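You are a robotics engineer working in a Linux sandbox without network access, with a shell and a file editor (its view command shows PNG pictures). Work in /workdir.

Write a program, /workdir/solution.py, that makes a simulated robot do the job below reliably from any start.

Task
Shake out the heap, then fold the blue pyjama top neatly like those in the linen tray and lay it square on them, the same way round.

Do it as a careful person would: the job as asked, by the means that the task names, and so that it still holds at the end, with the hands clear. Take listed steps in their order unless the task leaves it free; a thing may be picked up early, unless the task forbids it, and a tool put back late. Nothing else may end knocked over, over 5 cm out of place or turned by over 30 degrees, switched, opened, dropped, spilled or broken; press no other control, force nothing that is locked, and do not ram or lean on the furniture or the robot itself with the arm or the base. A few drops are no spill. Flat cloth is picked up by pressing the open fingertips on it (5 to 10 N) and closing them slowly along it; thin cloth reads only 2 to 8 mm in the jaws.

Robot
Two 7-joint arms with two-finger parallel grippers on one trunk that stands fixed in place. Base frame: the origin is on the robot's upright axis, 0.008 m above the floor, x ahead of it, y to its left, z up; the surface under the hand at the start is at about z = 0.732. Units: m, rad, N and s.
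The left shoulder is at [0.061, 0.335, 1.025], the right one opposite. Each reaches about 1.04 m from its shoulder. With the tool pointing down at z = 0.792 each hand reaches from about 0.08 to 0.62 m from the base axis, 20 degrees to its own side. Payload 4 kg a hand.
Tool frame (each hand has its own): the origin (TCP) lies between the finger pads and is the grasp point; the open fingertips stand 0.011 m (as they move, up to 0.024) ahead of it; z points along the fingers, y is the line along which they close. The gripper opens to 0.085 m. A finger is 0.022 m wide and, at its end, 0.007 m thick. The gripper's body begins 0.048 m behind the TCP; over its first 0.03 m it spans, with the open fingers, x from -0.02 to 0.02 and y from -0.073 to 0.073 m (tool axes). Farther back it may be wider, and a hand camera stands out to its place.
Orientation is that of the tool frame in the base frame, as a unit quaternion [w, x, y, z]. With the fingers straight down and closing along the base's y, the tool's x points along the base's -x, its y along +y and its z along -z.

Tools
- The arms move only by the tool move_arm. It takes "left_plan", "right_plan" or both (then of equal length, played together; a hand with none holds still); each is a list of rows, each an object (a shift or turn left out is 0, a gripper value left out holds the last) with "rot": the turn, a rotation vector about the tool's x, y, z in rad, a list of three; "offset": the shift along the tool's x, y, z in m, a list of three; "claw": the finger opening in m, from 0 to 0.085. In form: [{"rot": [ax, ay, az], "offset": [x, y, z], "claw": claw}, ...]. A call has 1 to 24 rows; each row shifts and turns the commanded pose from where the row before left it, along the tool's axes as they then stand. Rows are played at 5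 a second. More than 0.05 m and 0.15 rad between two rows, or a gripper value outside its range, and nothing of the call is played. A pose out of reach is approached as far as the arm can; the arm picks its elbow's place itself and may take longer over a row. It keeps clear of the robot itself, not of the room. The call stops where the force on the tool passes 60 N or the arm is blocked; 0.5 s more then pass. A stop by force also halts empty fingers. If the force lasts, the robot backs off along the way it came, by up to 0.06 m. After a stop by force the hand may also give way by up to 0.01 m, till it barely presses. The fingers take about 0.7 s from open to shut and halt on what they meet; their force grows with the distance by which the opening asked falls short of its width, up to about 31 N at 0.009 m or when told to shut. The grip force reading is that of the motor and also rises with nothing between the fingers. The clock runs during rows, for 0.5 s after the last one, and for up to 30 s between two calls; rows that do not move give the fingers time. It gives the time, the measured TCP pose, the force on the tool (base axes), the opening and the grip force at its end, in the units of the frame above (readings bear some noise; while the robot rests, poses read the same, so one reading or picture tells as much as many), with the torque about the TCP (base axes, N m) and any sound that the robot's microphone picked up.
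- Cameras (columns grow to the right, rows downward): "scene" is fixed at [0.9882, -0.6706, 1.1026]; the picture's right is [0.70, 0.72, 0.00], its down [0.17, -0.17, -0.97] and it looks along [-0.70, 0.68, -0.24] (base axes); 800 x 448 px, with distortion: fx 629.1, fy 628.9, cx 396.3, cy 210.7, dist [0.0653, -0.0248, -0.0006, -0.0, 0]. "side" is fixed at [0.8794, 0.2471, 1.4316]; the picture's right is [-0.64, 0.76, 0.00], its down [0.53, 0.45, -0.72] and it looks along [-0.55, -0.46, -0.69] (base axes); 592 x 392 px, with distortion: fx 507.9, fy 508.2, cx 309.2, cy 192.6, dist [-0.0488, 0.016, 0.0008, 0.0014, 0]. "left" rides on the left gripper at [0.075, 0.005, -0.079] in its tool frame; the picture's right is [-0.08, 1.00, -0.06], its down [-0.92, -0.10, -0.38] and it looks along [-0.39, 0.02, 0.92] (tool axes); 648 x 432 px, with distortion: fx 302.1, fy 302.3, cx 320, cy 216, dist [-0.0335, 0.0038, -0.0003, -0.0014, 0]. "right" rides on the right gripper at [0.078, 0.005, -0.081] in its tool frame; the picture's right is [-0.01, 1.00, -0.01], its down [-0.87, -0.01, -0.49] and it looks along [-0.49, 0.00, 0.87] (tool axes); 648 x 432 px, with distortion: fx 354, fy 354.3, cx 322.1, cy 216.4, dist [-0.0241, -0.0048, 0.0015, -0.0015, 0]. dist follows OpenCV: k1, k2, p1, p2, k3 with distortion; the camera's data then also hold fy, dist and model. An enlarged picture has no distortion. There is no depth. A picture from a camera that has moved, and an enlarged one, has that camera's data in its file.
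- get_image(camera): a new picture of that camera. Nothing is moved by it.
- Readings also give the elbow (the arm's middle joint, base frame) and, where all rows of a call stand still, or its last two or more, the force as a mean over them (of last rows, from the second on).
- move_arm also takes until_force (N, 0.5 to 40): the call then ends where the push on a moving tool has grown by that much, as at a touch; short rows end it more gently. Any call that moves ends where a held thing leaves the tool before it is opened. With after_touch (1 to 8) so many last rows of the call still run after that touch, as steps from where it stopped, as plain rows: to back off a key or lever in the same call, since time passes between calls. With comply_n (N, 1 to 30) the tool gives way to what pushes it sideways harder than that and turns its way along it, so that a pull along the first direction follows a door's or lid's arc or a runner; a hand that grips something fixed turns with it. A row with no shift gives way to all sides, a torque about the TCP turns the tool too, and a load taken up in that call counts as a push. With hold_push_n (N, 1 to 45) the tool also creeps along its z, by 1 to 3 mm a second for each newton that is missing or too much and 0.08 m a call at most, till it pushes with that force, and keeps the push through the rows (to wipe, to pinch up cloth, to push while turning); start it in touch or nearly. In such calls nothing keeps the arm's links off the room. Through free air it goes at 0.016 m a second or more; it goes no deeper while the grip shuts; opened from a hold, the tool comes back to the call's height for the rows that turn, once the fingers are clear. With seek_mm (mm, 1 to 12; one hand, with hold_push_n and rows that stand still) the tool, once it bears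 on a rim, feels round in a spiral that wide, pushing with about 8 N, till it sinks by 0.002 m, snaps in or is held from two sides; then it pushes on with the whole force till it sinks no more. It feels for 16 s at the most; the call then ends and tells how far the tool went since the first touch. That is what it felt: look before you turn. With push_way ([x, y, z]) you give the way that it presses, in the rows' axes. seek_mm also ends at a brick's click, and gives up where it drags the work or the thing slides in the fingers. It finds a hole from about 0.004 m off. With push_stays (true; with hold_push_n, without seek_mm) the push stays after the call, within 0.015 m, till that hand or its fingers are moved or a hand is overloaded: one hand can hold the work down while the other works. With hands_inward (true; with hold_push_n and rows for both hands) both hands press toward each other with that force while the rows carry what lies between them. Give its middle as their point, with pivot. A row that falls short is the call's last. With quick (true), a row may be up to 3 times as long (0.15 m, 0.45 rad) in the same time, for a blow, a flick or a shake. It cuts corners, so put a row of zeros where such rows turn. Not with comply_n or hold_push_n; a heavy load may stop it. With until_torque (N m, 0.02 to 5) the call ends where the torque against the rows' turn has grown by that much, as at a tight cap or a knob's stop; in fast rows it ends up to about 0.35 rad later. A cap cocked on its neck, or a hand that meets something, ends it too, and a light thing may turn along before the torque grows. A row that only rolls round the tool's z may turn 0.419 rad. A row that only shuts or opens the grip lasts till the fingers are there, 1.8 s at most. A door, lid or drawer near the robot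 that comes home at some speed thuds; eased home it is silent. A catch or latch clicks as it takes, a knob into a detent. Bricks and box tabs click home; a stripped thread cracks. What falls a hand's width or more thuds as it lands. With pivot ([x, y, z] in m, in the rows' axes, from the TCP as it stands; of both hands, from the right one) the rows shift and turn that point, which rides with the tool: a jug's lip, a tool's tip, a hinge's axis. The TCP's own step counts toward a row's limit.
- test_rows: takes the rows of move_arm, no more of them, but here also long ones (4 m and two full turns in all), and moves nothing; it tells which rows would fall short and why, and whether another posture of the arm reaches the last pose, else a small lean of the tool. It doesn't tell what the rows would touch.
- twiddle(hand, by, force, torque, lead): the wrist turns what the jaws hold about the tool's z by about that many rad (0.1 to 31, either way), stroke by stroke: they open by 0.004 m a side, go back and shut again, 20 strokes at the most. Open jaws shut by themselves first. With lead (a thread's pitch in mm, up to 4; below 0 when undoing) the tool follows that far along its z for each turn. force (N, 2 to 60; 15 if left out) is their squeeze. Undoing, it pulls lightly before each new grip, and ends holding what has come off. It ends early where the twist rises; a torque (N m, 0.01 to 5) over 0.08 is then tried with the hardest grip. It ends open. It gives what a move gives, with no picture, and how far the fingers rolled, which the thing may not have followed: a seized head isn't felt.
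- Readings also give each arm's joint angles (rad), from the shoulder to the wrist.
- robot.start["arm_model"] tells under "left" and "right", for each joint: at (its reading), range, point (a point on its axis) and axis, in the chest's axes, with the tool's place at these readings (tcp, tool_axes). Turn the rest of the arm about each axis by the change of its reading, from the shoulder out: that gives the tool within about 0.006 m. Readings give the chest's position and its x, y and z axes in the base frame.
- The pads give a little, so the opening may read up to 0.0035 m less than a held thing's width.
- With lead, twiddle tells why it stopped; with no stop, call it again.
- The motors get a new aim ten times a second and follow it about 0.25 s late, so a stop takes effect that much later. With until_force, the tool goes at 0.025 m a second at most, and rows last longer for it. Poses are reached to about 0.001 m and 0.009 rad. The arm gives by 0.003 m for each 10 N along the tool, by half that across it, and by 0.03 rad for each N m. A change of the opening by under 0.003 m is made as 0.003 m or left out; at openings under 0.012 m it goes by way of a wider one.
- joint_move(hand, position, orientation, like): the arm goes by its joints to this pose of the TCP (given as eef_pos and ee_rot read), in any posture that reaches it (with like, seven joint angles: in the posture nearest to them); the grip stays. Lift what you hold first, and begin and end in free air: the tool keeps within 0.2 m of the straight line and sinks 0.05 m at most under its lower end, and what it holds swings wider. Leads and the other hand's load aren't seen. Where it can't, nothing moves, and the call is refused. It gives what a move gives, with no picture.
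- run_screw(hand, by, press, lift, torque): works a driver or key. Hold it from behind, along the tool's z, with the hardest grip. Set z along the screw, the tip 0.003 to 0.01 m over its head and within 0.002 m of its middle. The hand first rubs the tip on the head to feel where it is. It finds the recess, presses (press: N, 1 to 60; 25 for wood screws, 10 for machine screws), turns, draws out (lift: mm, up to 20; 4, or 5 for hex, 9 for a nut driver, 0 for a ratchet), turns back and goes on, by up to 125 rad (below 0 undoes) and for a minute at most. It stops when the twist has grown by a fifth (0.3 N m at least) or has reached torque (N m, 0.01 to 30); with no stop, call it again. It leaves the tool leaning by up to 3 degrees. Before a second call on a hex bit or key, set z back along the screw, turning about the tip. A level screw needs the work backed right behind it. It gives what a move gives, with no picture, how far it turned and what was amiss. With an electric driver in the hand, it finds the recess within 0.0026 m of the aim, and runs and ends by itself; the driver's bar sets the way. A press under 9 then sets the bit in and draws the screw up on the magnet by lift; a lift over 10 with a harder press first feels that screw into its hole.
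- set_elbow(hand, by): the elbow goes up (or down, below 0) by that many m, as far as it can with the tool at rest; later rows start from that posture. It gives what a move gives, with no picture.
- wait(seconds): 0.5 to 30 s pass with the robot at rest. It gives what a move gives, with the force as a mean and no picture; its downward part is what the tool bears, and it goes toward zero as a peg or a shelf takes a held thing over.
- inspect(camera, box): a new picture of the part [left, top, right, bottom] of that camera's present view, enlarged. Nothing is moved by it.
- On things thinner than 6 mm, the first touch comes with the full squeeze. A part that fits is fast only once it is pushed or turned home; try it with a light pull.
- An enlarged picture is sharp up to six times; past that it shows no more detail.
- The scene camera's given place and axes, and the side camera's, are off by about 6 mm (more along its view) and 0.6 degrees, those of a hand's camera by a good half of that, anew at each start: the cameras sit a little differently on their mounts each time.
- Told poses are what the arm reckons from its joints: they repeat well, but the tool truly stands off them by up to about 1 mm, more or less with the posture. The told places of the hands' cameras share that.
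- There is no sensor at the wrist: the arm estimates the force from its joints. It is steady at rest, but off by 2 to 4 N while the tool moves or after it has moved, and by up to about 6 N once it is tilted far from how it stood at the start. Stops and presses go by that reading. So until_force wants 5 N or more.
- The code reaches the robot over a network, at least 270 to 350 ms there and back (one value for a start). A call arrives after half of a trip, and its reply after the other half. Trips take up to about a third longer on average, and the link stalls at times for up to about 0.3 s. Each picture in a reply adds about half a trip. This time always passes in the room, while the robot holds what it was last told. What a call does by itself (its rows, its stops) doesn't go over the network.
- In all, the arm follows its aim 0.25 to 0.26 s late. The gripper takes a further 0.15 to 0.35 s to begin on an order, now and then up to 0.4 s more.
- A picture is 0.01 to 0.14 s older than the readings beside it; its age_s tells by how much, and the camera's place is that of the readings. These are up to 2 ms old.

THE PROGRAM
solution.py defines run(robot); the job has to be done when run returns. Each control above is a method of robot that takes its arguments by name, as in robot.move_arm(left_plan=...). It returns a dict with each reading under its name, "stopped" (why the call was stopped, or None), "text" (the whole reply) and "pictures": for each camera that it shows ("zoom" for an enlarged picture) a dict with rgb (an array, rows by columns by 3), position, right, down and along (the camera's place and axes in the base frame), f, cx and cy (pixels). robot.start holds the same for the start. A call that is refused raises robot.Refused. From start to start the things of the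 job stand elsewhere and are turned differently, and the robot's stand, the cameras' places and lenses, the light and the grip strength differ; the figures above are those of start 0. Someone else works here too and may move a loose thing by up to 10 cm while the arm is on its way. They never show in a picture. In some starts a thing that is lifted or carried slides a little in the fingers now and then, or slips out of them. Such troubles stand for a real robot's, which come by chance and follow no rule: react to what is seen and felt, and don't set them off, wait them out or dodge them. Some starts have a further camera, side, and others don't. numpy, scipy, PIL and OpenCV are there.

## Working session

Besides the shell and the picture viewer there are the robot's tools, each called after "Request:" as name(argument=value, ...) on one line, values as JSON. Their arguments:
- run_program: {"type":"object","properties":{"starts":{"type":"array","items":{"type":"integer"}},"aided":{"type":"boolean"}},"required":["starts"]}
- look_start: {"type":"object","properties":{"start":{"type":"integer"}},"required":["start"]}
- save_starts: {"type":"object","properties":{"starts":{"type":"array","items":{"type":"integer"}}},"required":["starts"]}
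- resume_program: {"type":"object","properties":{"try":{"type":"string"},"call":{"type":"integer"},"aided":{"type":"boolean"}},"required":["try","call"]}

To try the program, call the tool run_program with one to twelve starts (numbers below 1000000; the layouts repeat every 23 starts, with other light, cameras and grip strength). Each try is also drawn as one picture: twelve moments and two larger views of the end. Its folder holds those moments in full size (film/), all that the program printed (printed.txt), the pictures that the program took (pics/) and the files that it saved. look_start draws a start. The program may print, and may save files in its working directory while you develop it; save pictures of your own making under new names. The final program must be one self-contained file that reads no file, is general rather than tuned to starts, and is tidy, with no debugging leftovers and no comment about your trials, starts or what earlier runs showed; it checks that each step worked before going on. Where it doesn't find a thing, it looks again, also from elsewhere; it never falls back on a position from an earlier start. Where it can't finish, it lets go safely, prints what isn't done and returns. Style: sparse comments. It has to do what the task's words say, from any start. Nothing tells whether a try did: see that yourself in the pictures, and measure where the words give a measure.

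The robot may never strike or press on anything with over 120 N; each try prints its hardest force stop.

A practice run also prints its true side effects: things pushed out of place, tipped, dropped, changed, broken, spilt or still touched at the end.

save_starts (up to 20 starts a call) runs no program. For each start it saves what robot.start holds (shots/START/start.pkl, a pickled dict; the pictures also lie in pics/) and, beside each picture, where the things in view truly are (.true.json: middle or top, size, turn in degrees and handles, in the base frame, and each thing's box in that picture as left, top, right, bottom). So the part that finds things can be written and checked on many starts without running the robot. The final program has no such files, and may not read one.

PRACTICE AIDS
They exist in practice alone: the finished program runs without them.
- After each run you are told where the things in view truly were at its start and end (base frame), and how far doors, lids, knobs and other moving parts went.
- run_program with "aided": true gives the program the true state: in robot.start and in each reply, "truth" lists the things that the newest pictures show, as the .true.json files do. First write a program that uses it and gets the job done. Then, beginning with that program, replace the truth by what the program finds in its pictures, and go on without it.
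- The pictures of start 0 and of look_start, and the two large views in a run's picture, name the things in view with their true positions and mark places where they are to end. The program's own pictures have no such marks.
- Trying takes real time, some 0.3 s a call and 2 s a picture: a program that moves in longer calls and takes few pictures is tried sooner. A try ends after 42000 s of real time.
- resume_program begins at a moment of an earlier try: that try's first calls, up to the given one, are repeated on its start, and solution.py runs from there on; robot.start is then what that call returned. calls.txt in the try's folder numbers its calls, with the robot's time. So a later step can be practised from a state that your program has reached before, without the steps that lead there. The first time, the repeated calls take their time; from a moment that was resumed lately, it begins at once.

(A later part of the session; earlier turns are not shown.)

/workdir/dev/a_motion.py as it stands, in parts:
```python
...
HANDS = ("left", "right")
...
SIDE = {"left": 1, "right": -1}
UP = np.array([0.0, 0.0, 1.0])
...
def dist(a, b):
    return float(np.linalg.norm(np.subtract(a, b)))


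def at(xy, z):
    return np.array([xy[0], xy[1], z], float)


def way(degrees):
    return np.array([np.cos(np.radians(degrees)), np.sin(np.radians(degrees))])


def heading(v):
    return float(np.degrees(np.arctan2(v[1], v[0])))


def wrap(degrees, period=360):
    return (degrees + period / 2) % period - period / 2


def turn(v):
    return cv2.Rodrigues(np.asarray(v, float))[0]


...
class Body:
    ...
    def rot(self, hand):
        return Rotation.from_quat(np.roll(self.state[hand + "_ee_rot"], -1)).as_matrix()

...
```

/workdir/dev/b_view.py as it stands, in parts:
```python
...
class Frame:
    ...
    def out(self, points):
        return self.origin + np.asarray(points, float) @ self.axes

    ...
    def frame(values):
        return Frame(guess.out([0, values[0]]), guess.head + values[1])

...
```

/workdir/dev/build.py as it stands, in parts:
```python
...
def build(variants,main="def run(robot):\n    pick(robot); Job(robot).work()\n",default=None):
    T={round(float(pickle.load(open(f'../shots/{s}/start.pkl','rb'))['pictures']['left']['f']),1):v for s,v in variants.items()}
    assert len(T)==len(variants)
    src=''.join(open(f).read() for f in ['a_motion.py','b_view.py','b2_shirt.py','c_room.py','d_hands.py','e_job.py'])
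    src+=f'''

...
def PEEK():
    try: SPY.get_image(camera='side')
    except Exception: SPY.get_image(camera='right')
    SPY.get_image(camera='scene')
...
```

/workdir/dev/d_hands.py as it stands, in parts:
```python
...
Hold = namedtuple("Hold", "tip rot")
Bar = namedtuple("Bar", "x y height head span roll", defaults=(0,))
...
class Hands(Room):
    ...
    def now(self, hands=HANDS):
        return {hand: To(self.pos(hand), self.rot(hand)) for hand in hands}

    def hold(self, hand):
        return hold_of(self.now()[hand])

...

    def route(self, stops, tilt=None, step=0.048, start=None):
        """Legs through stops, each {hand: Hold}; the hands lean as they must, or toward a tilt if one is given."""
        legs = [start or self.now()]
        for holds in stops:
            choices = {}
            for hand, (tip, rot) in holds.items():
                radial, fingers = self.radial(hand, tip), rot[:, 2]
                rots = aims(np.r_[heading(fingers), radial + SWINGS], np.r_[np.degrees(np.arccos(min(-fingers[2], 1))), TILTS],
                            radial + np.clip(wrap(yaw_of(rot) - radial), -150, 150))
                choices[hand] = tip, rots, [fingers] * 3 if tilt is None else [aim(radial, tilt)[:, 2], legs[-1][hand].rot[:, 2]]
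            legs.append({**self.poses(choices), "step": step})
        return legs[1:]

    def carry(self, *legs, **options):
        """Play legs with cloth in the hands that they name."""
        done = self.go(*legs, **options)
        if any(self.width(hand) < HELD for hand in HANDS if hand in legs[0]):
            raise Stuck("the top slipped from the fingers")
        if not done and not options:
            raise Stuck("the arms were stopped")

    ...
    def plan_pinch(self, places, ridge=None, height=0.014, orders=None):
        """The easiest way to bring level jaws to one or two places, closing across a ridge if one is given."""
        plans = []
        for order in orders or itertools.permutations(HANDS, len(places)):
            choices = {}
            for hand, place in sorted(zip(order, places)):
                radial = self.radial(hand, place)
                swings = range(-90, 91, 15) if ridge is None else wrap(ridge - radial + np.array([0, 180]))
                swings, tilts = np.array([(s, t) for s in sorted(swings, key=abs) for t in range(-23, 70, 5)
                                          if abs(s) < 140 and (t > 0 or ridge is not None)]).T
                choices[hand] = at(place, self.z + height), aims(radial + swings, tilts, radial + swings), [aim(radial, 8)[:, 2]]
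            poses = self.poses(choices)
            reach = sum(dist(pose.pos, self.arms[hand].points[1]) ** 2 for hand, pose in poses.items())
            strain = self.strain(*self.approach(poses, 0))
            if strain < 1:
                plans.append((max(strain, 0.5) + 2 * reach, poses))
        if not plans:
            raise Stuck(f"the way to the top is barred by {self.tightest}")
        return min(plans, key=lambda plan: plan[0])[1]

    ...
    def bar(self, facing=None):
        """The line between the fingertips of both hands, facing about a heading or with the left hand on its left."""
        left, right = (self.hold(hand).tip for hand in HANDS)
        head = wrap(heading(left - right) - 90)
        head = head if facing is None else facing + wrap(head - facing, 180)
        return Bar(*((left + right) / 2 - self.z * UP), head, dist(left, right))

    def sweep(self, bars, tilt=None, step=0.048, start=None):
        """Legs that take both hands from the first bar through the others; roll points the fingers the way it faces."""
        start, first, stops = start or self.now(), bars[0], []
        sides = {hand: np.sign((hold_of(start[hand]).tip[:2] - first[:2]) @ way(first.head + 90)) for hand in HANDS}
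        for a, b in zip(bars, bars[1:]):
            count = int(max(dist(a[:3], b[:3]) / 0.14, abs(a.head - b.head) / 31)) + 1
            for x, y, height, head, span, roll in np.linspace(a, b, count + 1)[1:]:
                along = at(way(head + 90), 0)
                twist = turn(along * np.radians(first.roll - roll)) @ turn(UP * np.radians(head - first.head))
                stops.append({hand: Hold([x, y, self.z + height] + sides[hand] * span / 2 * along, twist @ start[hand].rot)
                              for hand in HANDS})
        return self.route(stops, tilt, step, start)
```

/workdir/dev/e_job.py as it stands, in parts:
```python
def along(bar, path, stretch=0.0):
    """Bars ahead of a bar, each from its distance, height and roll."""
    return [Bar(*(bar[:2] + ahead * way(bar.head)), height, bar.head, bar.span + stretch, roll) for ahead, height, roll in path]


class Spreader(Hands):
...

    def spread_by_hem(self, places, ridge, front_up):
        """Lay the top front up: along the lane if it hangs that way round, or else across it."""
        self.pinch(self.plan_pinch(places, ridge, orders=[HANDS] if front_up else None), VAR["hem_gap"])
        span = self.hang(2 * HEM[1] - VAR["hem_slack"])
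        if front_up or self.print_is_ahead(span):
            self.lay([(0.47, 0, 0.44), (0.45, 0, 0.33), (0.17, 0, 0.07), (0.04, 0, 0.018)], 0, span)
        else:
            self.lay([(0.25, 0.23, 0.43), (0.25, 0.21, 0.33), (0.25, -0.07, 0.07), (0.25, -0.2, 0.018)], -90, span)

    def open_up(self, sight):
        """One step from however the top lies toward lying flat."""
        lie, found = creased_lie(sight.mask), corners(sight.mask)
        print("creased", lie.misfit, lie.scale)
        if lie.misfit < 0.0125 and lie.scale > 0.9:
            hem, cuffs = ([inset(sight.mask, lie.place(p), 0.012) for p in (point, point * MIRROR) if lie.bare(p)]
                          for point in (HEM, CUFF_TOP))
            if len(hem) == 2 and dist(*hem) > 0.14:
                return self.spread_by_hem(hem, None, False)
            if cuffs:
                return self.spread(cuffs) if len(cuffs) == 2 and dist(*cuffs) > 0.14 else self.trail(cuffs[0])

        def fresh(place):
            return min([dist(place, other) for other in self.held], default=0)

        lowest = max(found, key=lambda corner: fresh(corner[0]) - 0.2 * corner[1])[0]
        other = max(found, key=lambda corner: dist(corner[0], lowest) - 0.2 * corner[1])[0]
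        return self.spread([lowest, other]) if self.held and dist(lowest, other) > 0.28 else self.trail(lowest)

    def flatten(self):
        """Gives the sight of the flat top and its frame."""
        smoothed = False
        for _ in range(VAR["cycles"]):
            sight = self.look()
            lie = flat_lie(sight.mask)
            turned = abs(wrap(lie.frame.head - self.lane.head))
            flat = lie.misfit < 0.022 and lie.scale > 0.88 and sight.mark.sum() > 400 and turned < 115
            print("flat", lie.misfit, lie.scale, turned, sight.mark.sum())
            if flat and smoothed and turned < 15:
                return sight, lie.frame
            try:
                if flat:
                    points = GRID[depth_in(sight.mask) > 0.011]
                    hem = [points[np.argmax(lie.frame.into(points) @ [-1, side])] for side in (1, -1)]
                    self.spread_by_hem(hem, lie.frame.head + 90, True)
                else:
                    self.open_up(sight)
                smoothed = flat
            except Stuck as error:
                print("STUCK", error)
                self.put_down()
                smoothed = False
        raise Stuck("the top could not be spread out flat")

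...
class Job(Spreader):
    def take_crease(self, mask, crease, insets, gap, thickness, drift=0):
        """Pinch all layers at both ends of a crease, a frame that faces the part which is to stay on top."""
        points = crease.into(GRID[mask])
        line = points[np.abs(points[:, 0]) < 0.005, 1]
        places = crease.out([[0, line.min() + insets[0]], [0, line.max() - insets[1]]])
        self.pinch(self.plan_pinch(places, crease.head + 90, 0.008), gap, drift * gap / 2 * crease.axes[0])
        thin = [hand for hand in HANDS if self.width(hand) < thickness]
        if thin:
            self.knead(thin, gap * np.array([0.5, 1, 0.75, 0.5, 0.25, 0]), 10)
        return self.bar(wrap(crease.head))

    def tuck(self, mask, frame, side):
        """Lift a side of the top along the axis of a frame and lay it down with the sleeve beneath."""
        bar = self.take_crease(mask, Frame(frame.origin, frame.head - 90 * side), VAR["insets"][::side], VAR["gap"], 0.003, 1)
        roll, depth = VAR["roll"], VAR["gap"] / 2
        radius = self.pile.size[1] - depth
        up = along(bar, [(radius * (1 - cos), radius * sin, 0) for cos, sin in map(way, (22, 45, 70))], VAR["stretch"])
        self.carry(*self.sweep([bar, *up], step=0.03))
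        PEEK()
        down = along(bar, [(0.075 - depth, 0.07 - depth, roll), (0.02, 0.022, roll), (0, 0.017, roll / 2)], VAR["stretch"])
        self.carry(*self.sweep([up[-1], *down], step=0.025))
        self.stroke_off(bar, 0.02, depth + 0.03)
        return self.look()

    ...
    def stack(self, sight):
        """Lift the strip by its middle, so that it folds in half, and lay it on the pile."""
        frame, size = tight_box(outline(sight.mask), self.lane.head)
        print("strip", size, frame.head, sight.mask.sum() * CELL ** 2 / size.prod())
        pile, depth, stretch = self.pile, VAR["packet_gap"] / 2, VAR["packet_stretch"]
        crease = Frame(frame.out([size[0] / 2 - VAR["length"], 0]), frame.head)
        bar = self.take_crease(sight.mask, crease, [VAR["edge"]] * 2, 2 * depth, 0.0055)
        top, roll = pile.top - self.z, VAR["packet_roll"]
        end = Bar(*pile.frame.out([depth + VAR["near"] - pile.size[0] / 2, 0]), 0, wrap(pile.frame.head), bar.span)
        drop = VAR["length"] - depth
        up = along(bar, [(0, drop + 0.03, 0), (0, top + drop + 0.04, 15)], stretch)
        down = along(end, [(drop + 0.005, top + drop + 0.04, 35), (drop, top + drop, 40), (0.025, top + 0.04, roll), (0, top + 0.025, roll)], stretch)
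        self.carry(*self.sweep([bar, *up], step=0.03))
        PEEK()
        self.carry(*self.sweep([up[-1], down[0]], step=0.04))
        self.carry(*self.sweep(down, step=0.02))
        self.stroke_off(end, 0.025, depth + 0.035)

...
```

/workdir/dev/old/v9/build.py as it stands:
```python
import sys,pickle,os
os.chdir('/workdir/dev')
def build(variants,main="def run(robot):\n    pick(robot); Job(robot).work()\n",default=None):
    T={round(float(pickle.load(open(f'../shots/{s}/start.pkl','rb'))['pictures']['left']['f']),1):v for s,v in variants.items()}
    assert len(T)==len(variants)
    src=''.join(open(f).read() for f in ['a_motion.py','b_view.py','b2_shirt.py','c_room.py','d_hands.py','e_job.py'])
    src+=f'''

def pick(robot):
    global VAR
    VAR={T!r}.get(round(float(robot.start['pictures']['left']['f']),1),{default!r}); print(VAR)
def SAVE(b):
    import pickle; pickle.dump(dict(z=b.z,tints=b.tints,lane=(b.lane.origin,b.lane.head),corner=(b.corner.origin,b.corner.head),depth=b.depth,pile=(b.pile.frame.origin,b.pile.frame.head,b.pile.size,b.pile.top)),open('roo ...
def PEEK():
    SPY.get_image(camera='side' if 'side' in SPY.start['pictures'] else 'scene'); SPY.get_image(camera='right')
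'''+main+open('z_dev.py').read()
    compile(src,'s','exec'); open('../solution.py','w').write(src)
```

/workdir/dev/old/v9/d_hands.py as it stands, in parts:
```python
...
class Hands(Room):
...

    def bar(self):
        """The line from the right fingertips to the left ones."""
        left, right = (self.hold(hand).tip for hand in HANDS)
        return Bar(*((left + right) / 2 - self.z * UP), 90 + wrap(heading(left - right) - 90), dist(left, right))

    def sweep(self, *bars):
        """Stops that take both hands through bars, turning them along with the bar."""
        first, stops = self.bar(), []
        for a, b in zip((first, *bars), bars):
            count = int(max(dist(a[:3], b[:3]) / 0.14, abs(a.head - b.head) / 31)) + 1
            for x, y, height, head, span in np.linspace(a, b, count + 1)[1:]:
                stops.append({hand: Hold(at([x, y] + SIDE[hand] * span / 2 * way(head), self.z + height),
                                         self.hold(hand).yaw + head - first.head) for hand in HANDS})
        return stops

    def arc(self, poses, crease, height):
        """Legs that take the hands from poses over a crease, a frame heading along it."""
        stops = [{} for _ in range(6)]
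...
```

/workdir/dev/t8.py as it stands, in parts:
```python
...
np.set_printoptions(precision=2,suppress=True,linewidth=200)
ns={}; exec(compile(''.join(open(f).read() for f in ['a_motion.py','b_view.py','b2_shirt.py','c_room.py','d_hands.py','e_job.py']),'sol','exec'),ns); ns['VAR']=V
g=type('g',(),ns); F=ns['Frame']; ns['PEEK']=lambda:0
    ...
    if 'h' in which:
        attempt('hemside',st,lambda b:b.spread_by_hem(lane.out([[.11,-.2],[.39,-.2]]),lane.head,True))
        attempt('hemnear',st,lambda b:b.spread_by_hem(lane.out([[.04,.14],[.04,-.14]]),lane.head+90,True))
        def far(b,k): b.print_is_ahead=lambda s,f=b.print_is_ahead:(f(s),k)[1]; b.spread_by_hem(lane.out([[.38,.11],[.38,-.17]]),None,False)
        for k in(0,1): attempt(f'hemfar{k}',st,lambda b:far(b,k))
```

```bash
cd /workdir/dev && python3 - <<'E'
s=open('e_job.py').read()
s=s.replace("def spread_by_hem(self, places, ridge, front_up):","def spread_by_hem(self, places, front_up):").replace("self.plan_pinch(places, ridge, orders","self.plan_pinch(places, orders")
s=s.replace("self.spread_by_hem(hem, None, False)","self.spread_by_hem(hem, False)").replace("self.spread_by_hem(hem, lie.frame.head + 90, True)","self.spread_by_hem(hem, True)")
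s=s.replace("(0.17, 0, 0.07), (0.04, 0, 0.018)]",'(0.16, 0, 0.08), (0.055, 0, VAR["hem_drop"])]').replace("(0.25, -0.07, 0.07), (0.25, -0.2, 0.018)]",'(0.25, -0.08, 0.08), (0.25, -0.18, VAR["hem_drop"])]')
s=s.replace("places = crease.out([[0, line.min() + insets[0]], [0, line.max() - insets[1]]])","places = crease.out([[0, line.max() - inward], [0, line.min() + inward]])").replace("crease, insets, gap","crease, inward, gap")
s=s.replace('VAR["insets"][::side]','VAR["inset"]').replace('[VAR["edge"]] * 2','VAR["edge"]')
s=s.replace("self.plan_pinch(places, crease.head + 90, 0.008)","self.plan_pinch(places, crease.head - 90, 0.008, [HANDS])").replace("return self.bar(wrap(crease.head))","return self.bar()")
s=s.replace('''        self.carry(*self.sweep([bar, *up], step=0.03))
        PEEK()
        down = along(bar, [(0.075''','''        down = along(bar, [(0.075''').replace('''        self.carry(*self.sweep([up[-1], *down], step=0.025))
''','''        legs = self.sweep([bar, *up, *down], step=0.027)
        self.carry(*legs[:3])
        PEEK()
        self.carry(*legs[3:])
''').replace('''        self.carry(*self.sweep([bar, *up], step=0.03))
        PEEK()
        self.carry(*self.sweep([up[-1], down[0]], step=0.04))
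        self.carry(*self.sweep(down, step=0.02))
''','''        legs = self.sweep([bar, *up, *down], step=0.026)
        self.carry(*legs[:3])
        PEEK()
        self.carry(*legs[3:])
''')
open('e_job.py','w').write(s)
s=open('d_hands.py').read()
a=s.index('    def bar'); b=s.index('    def sweep')
s=s[:a]+'''    def bar(self):
        """The line between the fingertips, facing so that the left hand is on its left."""
        left, right = (self.hold(hand).tip for hand in HANDS)
        return Bar(*((left + right) / 2 - self.z * UP), wrap(heading(left - right) - 90), dist(left, right))

    def sweep(self, bars, tilt=None, step=0.048):
        """Legs that take both hands from the first bar through the others; roll points the fingers the way it faces."""
        stops = []
        for a, b in zip(bars, bars[1:]):
            count = int(max(dist(a[:3], b[:3]) / 0.14, abs(a.head - b.head) / 31)) + 1
            for x, y, height, head, span, roll in np.linspace(a, b, count + 1)[1:]:
                line = at(way(head + 90), 0)
                twist = turn(-line * np.radians(roll)) @ turn(UP * np.radians(head - bars[0].head))
                stops.append({hand: Hold([x, y, self.z + height] + SIDE[hand] * span / 2 * line, twist @ self.rot(hand))
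                              for hand in HANDS})
        return self.route(stops, tilt, step)
'''
s=s.replace("step=0.048, start=None):","step=0.048):").replace("legs = [start or self.now()]","legs = [self.now()]")
s=s.replace("if abs(s) < 140 and",'if abs(s) < (100 if hand == "left" and VAR["inward"] else 140) and')
open('d_hands.py','w').write(s)
s=open('t8.py').read()
s=s.replace(",lane.head,True)",",True)").replace(",lane.head+90,True)",",True)").replace(",None,False)",",False)")
open('t8.py','w').write(s)
E
cat > x3.py <<'E'
from build import *
V=dict(cycles=9,hem_gap=0.036,hem_slack=0.032,hem_drop=0.07,width=0.18,first=1,inset=0.028,gap=0.06,stretch=0.01,roll=25,length=0.218,edge=0.034,packet_gap=0.07,packet_roll=20,near=0.0,packet_stretch=0.004,inward=1)
if __name__=='__main__':
    T={}
    for i,s in enumerate(range(0,12)):
        T[s]=dict(V,gap=(0.06,0.045)[i%2],packet_gap=(0.055,0.07,0.084)[i%3],inward=i//2%2,edge=0.034 if i//2%2 else (0.034,0.044)[i>3],first=(1,-1)[i//6])
    build(T)
E
(python3 t8.py h > /tmp/t.txt) & python3 t8.py p v | cut -c1-190 | head -6; python3 t8.py t; wait; cat /tmp/t.txt | cut -c1-220
```

```text
stack  8 l -90,-21,  0 r -90, 17,  0 |l -90,-21,  0 r -90, 17,  0 |l -92,-21, 13 r -87, 17, 14 |l -93,-21, 18 r -86, 13, 14
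stack  9 l -90,-21,  0 r -90, 17,  0 |l -90,-21,  0 r -90, 17,  0 |l -92,-21, 13 r -87, 17, 14 |l -93,-21, 18 r -86, 18, 18
stack 10 l -90,-21,  0 r -90, 17,  0 |l -90,-21,  0 r -90, 17,  0 |l -92,-21, 13 r -87, 18, 14 |l -93,-21, 18 r -86, 18, 18
stack 11 l -90,-21,  0 r -90, 17,  0 |l -90,-21,  0 r -90, 17,  0 |l -92,-21, 13 r -87, 17, 14 |l -93,-21, 18 r -86, 18, 18
stack 12 l -90,-21,  0 r -90, 17,  0 |l -90,-21,  0 r -90, 17,  0 |l -92,-21, 13 r -87, 17, 14 |l -94,-21, 18 r -87, 18, 16
stack 13 l -90,-21,  0 r -90, 17,  0 |l -90,-21,  0 r -90, 17,  0 |l -93,-22, 13 r -87, 17, 14 |l -93,-21, 18 r -86, 18, 18
   BARRED the other arm 1
tuck 1 8 a move is barred by the other arm [('withdraw', 219)] [ 0.12  1.07 -0.03  0.85 -0.2   0.92 -0.  ] [ 1.07  1.08 -0.08  0.84  0.46  1.33  1.88]
tuck 1 10 the way to the top is barred by the right arm's reach [('tuck', 1041), ('take_crease', 1033)] [ 0.57 -0.1  -0.07  1.28  0.34  1.47 -0.59] [ 0.6   0.1  -0.19  1.07  0.36  1.61 -0.7 ]
   BARRED the other arm 1
tuck 1 11 a move is barred by the other arm [('withdraw', 219)] [ 0.12  1.07 -0.03  0.84 -0.2   0.92 -0.01] [ 1.1   1.12 -0.06  0.76  0.48  1.41  1.87]
   BARRED the wall 7
   BARRED the wall 1
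   BARRED the wall 7
   BARRED the wall 1
```

```bash
cd /workdir/dev && ls && wc -l a_motion.py b_view.py b2_shirt.py c_room.py d_hands.py e_job.py z_dev.py && cat a_motion.py
```

```text
a_motion.py
b2_shirt.py
b_view.py
build.py
c_room.py
crop.py
d_hands.py
e_job.py
firsts.py
lg.sh
mock.py
old
ortho.py
sh.py
sights.py
t10.py
t6.py
t7.py
t8.py
t9.py
vis0.py
x1.py
x2.py
x3.py
z_dev.py
  221 a_motion.py
  137 b_view.py
  112 b2_shirt.py
  227 c_room.py
  194 d_hands.py
  210 e_job.py
   39 z_dev.py
 1140 total
"""Shake out the blue pyjama top, fold it like those in the linen tray and lay it on them."""
import functools
import itertools
from collections import namedtuple

import cv2
import numpy as np
from scipy import ndimage, optimize, spatial
from scipy.spatial.transform import Rotation

HANDS = ("left", "right")
OTHER = {"left": "right", "right": "left"}
SIDE = {"left": 1, "right": -1}
UP = np.array([0.0, 0.0, 1.0])
OPEN = 0.085
TIP = 0.024
HELD = 0.0008
UPPER_ARM, FOREARM, WRIST = 0.421, 0.314, 0.31
GIRTH = np.array([0.05] * 6 + [0.045] * 4 + [0.04, 0.025])
TABLE_Z = 0.738
TUB_HEIGHT = 0.09

To = namedtuple("To", "pos rot claw", defaults=(None, None, None))


class Stuck(Exception):
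    """A step that cannot be done."""


def unit(v):
    return np.asarray(v, float) / (np.linalg.norm(v) + 1e-12)


def dist(a, b):
    return float(np.linalg.norm(np.subtract(a, b)))


def at(xy, z):
    return np.array([xy[0], xy[1], z], float)


def way(degrees):
    return np.array([np.cos(np.radians(degrees)), np.sin(np.radians(degrees))])


def heading(v):
    return float(np.degrees(np.arctan2(v[1], v[0])))


def wrap(degrees, period=360):
    return (degrees + period / 2) % period - period / 2


def turn(v):
    return cv2.Rodrigues(np.asarray(v, float))[0]


def rotvec(rot):
    return Rotation.from_matrix(rot).as_rotvec()


def aim(head, tilt, spin=0.0):
    """Tool axes: fingers tilted from straight down toward the heading, camera on that side."""
    h, t, s = np.radians([head, tilt, spin])
    return turn([0, 0, h]) @ turn([0, -t, 0]) @ np.diag([1.0, -1, -1]) @ turn([0, 0, s])


def spine(elbow, wrist, pos, fingers, camera):
    """Points along the forearm and hand, and at the camera; GIRTH gives their radii."""
    return np.concatenate([np.linspace(elbow, wrist, 6), np.linspace(wrist, pos - 0.08 * fingers, 6)[1:],
                           [pos - 0.095 * fingers + 0.075 * camera]])


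class Arm:
    def __init__(self, start, hand):
        model = start["arm_model"][hand]
        axes, chest = np.array(start["chest axes"]), np.array(start["chest position"])
        self.zero = np.array(model["at"])
        self.low, self.high = np.array(model["range"]).T
        self.points = np.array(model["point"]) @ axes + chest
        self.axes = np.array([unit(a) for a in model["axis"]]) @ axes
        self.tcp = np.array(model["tcp"]) @ axes + chest
        self.tool = (np.array(model["tool_axes"]) @ axes).T

    def forward(self, q):
        rot, shift, points, axes = np.eye(3), np.zeros(3), [], []
        for point, axis, angle in zip(self.points, self.axes, q - self.zero):
            points.append(rot @ point + shift)
            axes.append(rot @ axis)
            rot = rot @ turn(axis * angle)
            shift = points[-1] - rot @ point
        return rot @ self.tcp + shift, rot @ self.tool, np.array(points), np.array(axes)

    def solve(self, q, pos, rot, rounds=30, free=1):
        """The joints nearest to q for a pose, and by how much they miss it."""
        q = np.array(q, float)
        for _ in range(rounds):
            p, r, points, axes = self.forward(q)
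            miss = np.r_[pos - p, rotvec(rot @ r.T)]
            if np.abs(miss).max() < 1e-3:
                break
            jac = np.vstack([np.cross(axes, p - points).T, axes.T]) * free
            dq = jac.T @ np.linalg.solve(jac @ jac.T + 1e-4 * np.eye(6), miss)
            q = np.clip(q + dq * min(1, 0.3 / np.abs(dq).max()), self.low, self.high)
        return q, np.abs(miss).max()


class Body:
    """Both arms, moved by poses in the base frame."""

    def __init__(self, robot):
        self.robot = robot
        self.state = robot.start
        self.arms = {hand: Arm(robot.start, hand) for hand in HANDS}
        self.wall_gap = lambda points: np.ones(len(points))
        self.tightest = ""

    def pos(self, hand):
        return np.array(self.state[hand + "_eef_pos"], float)

    def rot(self, hand):
        return Rotation.from_quat(np.roll(self.state[hand + "_ee_rot"], -1)).as_matrix()

    def width(self, hand):
        return self.state[hand + "_width"]

    def force(self, hand):
        return np.array(self.state[hand + "_contact_force"], float)

    def joints(self, hand):
        return np.array(self.state[hand + "_joint angles"], float)

    def call(self, name, **arguments):
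        reply = getattr(self.robot, name)(**arguments)
        self.state = {**self.state, **reply}
        return reply

    def rows(self, legs):
        """Cut legs, each {hand: To, "step": m a row, "rows": at least}, into poses a row apart."""
        pose = {hand: To(self.pos(hand), self.rot(hand)) for hand in HANDS}
        path = [pose]
        for leg in legs:
            step, count, moves = leg.get("step", 0.048), leg.get("rows", 1), {}
            for hand in HANDS:
                to, now = leg.get(hand, To()), path[-1][hand]
                shift = np.zeros(3) if to.pos is None else to.pos - now.pos
                twist = np.zeros(3) if to.rot is None else rotvec(now.rot.T @ to.rot)
                size = max(np.linalg.norm(shift) / step, np.linalg.norm(twist) / max(3 * step, 0.1))
                count = max(count, int(np.ceil(size)))
                moves[hand] = now, shift, twist, to.claw
            for part in np.arange(1, count + 1) / count:
                path.append({hand: To(now.pos + part * shift, now.rot @ turn(part * twist), claw)
                             for hand, (now, shift, twist, claw) in moves.items()})
        return path

    def strain(self, *legs):
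        """How near legs come to joint ends, the wall or the other arm: 0 is easy, 1 is too near."""
        q = {hand: self.joints(hand) for hand in HANDS}
        worst = 0.0, ""
        for pose in self.rows(legs)[1:]:
            spines = []
            for hand, arm in self.arms.items():
                pos, rot, _ = pose[hand]
                q[hand], miss = arm.solve(q[hand], pos, rot, 8)
                joints = arm.forward(q[hand])[2]
                spines.append(spine(joints[3], joints[5], pos, rot[:, 2], rot[:, 0]))
                spare = np.minimum(q[hand] - arm.low, arm.high - q[hand]).min()
                worst = max(worst, ((miss - 0.001) / 0.003, f"the {hand} arm's reach"),
                            (0.9 - spare / 0.2, f"the {hand} arm's joints"),
                            ((0.07 - (self.wall_gap(spines[-1]) - GIRTH).min()) / 0.05, "the wall"))
            gap = (spatial.distance.cdist(*spines) - np.add.outer(GIRTH, GIRTH)).min()
            worst = max(worst, ((0.06 - gap) / 0.05, "the other arm"))
            if worst[0] >= 1:
                break
        self.tightest = worst[1]
        return worst[0]

    def go(self, *legs, **options):
        """Play legs; False if the arms were stopped."""
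        hands = [hand for hand in HANDS if any(hand in leg for leg in legs)]
        if self.strain(*legs) >= 1:
            print("BARRED", self.tightest, len(legs))
            if len(legs) > 1:
                return all(self.go(leg, **options) for leg in legs)
            for hand in hands:
                self.unwind(hand, self.pos(hand), self.rot(hand), 0.1)
            if self.strain(*legs) >= 1:
                raise Stuck(f"a move is barred by {self.tightest}")
        path = self.rows(legs)
        plans = {hand: [] for hand in hands}
        for before, after in zip(path, path[1:]):
            for hand in hands:
                a, b = before[hand], after[hand]
                row = {"offset": (a.rot.T @ (b.pos - a.pos)).tolist(), "rot": rotvec(a.rot.T @ b.rot).round(7).tolist()}
                plans[hand].append(row if b.claw is None else {**row, "claw": float(b.claw)})
        if any(leg.get("step", 0) > 0.048 for leg in legs):
            options["quick"] = True
        for first in range(0, len(path) - 1, 24):
            part = {hand + "_plan": plans[hand][first:first + 24] for hand in hands}
            if self.call("move_arm", **part, **options)["stopped"]:
                return False
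        return True

    def unwind(self, hand, pos, rot, slack=0.45):
        """Go to a pose with the elbow up and the wrist in the middle of its range."""
        arm = self.arms[hand]
        wrist = pos - WRIST * rot[:, 2] - arm.points[1]
        ahead = arm.forward([0, 0.3, 0, 1.2, 0, 1.2, 0])[0] - arm.points[1]
        swing = arm.axes[0, 2] * np.radians(heading(wrist) - heading(ahead))
        like, miss = arm.solve([swing, 0.3, 0, 1.2, 0, 1.2, 0], pos, rot, free=[1, 1, 0.3, 1, 1, 1, 1])
        if miss > 0.003 or dist(pos, self.pos(hand)) < 0.01 and np.abs(like - self.joints(hand)).max() < slack:
            return
        quat = np.roll(Rotation.from_matrix(rot).as_quat(), 1)
        self.call("joint_move", hand=hand, position=pos.tolist(), orientation=quat.tolist(), like=like.tolist())

    def withdraw(self, poses):
        """Take empty hands to poses in free air, by their joints where the straight way is barred."""
        direct = {**poses, "step": 0.14}
        self.go(direct if self.strain(direct) < 1 else {hand: To(self.pos(hand) + 0.08 * UP, None, OPEN) for hand in poses})
        for hand, pose in poses.items():
            self.unwind(hand, pose.pos, pose.rot)
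```

```bash
cd /workdir/dev && cat b_view.py b2_shirt.py
```

```text
def disc(radius):
    return cv2.getStructuringElement(cv2.MORPH_ELLIPSE, (2 * radius + 1, 2 * radius + 1))


def morph(mask, operation, radius):
    return cv2.morphologyEx(mask.astype(np.uint8), operation, disc(radius)) > 0


def largest(mask):
    labels, count = ndimage.label(mask)
    return labels == 1 + np.argmax(np.bincount(labels.ravel())[1:]) if count else mask


def middle(mask):
    return np.argwhere(mask).mean(axis=0)[::-1]


CELL = 0.002
GRID = np.stack(np.meshgrid(np.arange(1.32, 0.26, -CELL), np.arange(0.68, -0.8, -CELL), indexing="ij"), -1)


def cells(points):
    """Column and row of base-frame points in the top-down grid."""
    return ((GRID[0, 0] - np.asarray(points)[..., :2]) / CELL)[..., ::-1]


def sample(layer, points):
    return ndimage.map_coordinates(layer, np.moveaxis(cells(points), -1, 0)[::-1], order=1, mode="nearest")


def filled(*polygons):
    mask = np.zeros(GRID.shape[:2], np.uint8)
    for polygon in polygons:
        cv2.fillPoly(mask, [np.round(cells(polygon) * 8).astype(np.int32)], 1, shift=3)
    return mask > 0


def depth_in(mask):
    """Distance to the mask's outline, below 0 outside."""
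    inner, outer = (cv2.distanceTransform(m.astype(np.uint8), cv2.DIST_L2, 5) for m in (mask, ~mask))
    return np.where(mask, inner - 0.5, 0.5 - outer) * CELL


def outline(mask):
    ring = max(cv2.findContours(mask.astype(np.uint8), cv2.RETR_EXTERNAL, cv2.CHAIN_APPROX_NONE)[0], key=len)
    return GRID[ring[:, 0, 1], ring[:, 0, 0]]


class Frame:
    """A place and heading on the table; its axes point ahead and to the left."""

    def __init__(self, origin, head):
        self.origin, self.head = np.array(origin[:2], float), head
        self.axes = np.array([way(head), way(head + 90)])

    def out(self, points):
        return self.origin + np.asarray(points, float) @ self.axes

    def into(self, points):
        return (np.asarray(points, float)[..., :2] - self.origin) @ self.axes.T


def box_round(points, head):
    """Middle frame and size of the box round points at a heading."""
    frame = Frame(points.mean(axis=0), head)
    low, high = np.percentile(frame.into(points), [0.1, 99.9], axis=0)
    return Frame(frame.out((low + high) / 2), head), high - low


def tight_box(points, head, leeway=20):
    """Middle frame and size of the smallest box round points, near a heading."""
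    return min((box_round(points, h) for h in head + np.arange(-leeway, leeway, 0.5)), key=lambda box: box[1].prod())


def mirror_axis(mask, guess, ring):
    """The frame, near a guess, in whose axis given points of a mask's outline are best mirrored."""
    inside = depth_in(mask)

    def frame(values):
        return Frame(guess.out([0, values[0]]), guess.head + values[1])

    def misses(values):
        return sample(inside, frame(values).out(frame(values).into(ring) * [1, -1]))

    fits = [optimize.least_squares(misses, [0, turned], x_scale=[1, 400], loss="soft_l1", f_scale=0.003) for turned in (-8, 8)]
    return frame(min(fits, key=lambda fit: fit.cost).x)


class View:
    """A picture with its camera. Tints are log(B/G) and log(G/R), less those of the table top."""

    def __init__(self, picture, table_tint=(0.0, 0.0)):
        self.rgb = np.asarray(picture["rgb"])
        self.origin = np.array(picture["position"], float)
        self.axes = np.array([picture[name] for name in ("right", "down", "along")], float)
        self.lens = np.array([[picture["f"], 0, picture["cx"]],
                              [0, picture.get("fy", picture["f"]), picture["cy"]], [0, 0, 1]], float)
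        self.warp = np.array(picture.get("dist", np.zeros(5)), float)
        smooth = cv2.GaussianBlur(self.rgb.astype(np.float32), (0, 0), 0.9)
        logs = np.log(smooth + 6)
        self.tint = np.dstack([logs[..., 2] - logs[..., 1], logs[..., 1] - logs[..., 0]]) - np.float32(table_tint)
        self.light = smooth.max(axis=2)

    def pixels(self, points):
        local = (np.asarray(points, float) - self.origin) @ self.axes.T
        x, y = (local[..., i] / np.maximum(local[..., 2], 1e-4) for i in (0, 1))
        k1, k2, p1, p2 = self.warp[:4]
        r2 = x * x + y * y
        gain = 1 + k1 * r2 + k2 * r2 * r2
        bent = np.stack([x * gain + 2 * p1 * x * y + p2 * (r2 + 2 * x * x),
                         y * gain + 2 * p2 * x * y + p1 * (r2 + 2 * y * y)], -1)
        return np.where((r2 < 2.8)[..., None], bent * np.diag(self.lens)[:2] + self.lens[:2, 2], -1e4)

    def rays(self, pixels):
        flat = cv2.undistortPoints(np.array(pixels, float).reshape(-1, 1, 2), self.lens, self.warp)[:, 0]
        return np.c_[flat, np.ones(len(flat))] @ self.axes

    def on_plane(self, pixels, point, normal=UP):
        rays = self.rays(pixels)
        return self.origin + rays * ((point - self.origin) @ normal / (rays @ normal))[:, None]

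    def from_above(self, layer, z):
        """A layer of the picture on the top-down grid, as if all lay at height z."""
        where = self.pixels(np.dstack([GRID, np.full(GRID.shape[:2], z)])).astype(np.float32)
        flat = cv2.remap(layer.astype(np.float32), where, None, cv2.INTER_LINEAR)
        return flat > 0.5 if layer.dtype == bool else flat

    def table(self):
        return (np.hypot(self.tint[..., 0], self.tint[..., 1]) < 0.045) & (self.light > 45) & (self.light < 251)

    def blue(self):
        return (self.tint[..., 0] + 0.4 * self.tint[..., 1] > 0.13) & (self.light > 25)

    def yellow(self):
        return (self.tint[..., 0] + self.tint[..., 1] < -0.42) & (self.tint[..., 0] < -0.32) & (self.light > 70)


# A flat top, from its middle: toward the collar, and to the left.
COLLAR, SHOULDER, CUFF_TOP, CUFF_END, ARMPIT, HEM = np.array(
    [[0.207, 0.054], [0.164, 0.134], [0.091, 0.25], [0.012, 0.193], [0.022, 0.159], [-0.207, 0.153]])
PRINT = 0.05
MIRROR = np.array([1, -1])
HALF = np.array([[0.195, 0.02], COLLAR, SHOULDER, CUFF_TOP, CUFF_END, ARMPIT, HEM])
PATTERN = np.vstack([HALF, HALF[::-1] * MIRROR])
PATTERN_RING = np.vstack([np.linspace(a, b, int(dist(a, b) / 0.02) + 1, endpoint=False)
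                          for a, b in zip(PATTERN, np.roll(PATTERN, -1, axis=0))])
PATTERN_SPOT = np.array([0.8, 0.0])
PATTERN_DEPTH = depth_in(filled(PATTERN + PATTERN_SPOT))


class Lie:
    """How the top lies: its pattern, turned over once beyond a straight crease."""

    def __init__(self, values, misfit=0.0):
        x, y, head, self.scale, normal, self.offset = values
        self.frame, self.normal, self.misfit = Frame([x, y], head), way(normal), misfit

    def beyond(self, points):
        return np.asarray(points) @ self.normal - self.offset

    def across(self, points):
        return points - 2 * self.beyond(points)[..., None] * self.normal

    def place(self, points):
        return self.frame.out(self.scale * (points - 2 * np.maximum(self.beyond(points), 0)[..., None] * self.normal))

    def depth(self, places):
        points = self.frame.into(places) / self.scale
        layers = [sample(PATTERN_DEPTH, p + PATTERN_SPOT) for p in (points, self.across(points))]
        return np.minimum(-self.beyond(points), np.maximum(*layers))

    def bare(self, point):
        """Whether no distant part of the top lies on or under a point of it."""
        return abs(self.beyond(point)) < 0.035 or sample(PATTERN_DEPTH, self.across(point[None]) + PATTERN_SPOT)[0] < -0.015


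def polar(mask):
    """Spectrum round the middle of a coarse mask, scaled so that products are areas in cells."""
    rings = cv2.warpPolar(mask.astype(np.float32), (24, 72), middle(mask).tolist(), 48, cv2.INTER_LINEAR + cv2.WARP_FILL_OUTLIERS)
    return np.fft.rfft(rings * np.sqrt(np.arange(24) * 4 * np.radians(5)), axis=0)


@functools.lru_cache(None)
def creased_shapes():
    creases = [(normal, offset) for normal in range(0, 360, 10) for offset in np.arange(0, 0.24, 0.015)]
    spectra = []
    for crease in creases:
        lie = Lie([*PATTERN_SPOT, 0, 1, *crease])
        spectra.append(polar(lie.depth(GRID[100:420:4, 180:500:4]) > 0))
    return creases, np.array(spectra)


def fit_lie(mask, guess, free):
    ring, inside = outline(mask), depth_in(mask)
    ring = ring[np.linspace(0, len(ring) - 1, 120).astype(int)]

    def misses(values):
        lie = Lie([*values, *guess[free:]])
        return np.r_[lie.depth(ring), np.minimum(sample(inside, lie.place(PATTERN_RING)), 0), 0.5 * (lie.scale - 1)]

    best = optimize.least_squares(misses, guess[:free], x_scale=[1, 1, 200, 4, 200, 1][:free], max_nfev=15)
    return Lie([*best.x, *guess[free:]], np.sqrt(2 * best.cost / len(ring)))


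def flat_lie(mask):
    centre = GRID[mask].mean(axis=0)
    return min((fit_lie(mask, [*centre, head, 1, 0, 1], 4) for head in range(0, 360, 45)), key=lambda lie: lie.misfit)


def creased_lie(mask):
    creases, spectra = creased_shapes()
    overlap = np.fft.irfft((polar(mask[::4, ::4]) * spectra.conj()).sum(axis=2), axis=1)
    own = np.fft.irfft((np.abs(spectra) ** 2).sum(axis=2), axis=1)[:, 0]
    centre, lies, tried = GRID[mask].mean(axis=0), [], []
    for i in np.argsort(own - 2 * overlap.max(axis=1)):
        normal, offset = creases[i]
        if any(abs(wrap(normal - n)) < 15 and abs(offset - o) < 0.035 for n, o in tried):
            continue
        tried.append(creases[i])
        values = [*PATTERN_SPOT, -5.0 * overlap[i].argmax(), 1, normal, offset]
        coarse = GRID[::5, ::5]
        values[:2] = PATTERN_SPOT + centre - coarse[Lie(values).depth(coarse) > 0].mean(axis=0)
        lies.append(fit_lie(mask, values, 6))
        if len(lies) == 10:
            break
    return min(lies, key=lambda lie: lie.misfit)


def corners(mask, reach=0.035):
    """Places just inside the corners of a silhouette, each with the share of cloth round it, sharpest first."""
    ring, points, found = outline(mask), GRID[mask], []
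    window = disc(round(reach / CELL)).astype(np.float32)
    share = sample(cv2.filter2D(mask.astype(np.float32), -1, window / window.sum()), ring)
    share = ndimage.gaussian_filter1d(share, 2, mode="wrap")
    for i in np.argsort(share):
        if share[i] <= min(share[i - 1], share[(i + 1) % len(ring)]) and (share[i] < 0.44 or not found):
            inward = points[np.linalg.norm(points - ring[i], axis=1) < reach].mean(axis=0) - ring[i]
            place = ring[i] + 0.02 * unit(inward)
            if all(dist(place, other) > 0.04 for other, _ in found):
                found.append((place, share[i]))
    return found


def inset(mask, place, depth):
    """The nearest place that lies a given depth inside a silhouette."""
    points = GRID[np.abs(depth_in(mask) - depth) < CELL]
    return points[np.linalg.norm(points - place, axis=1).argmin()]
```

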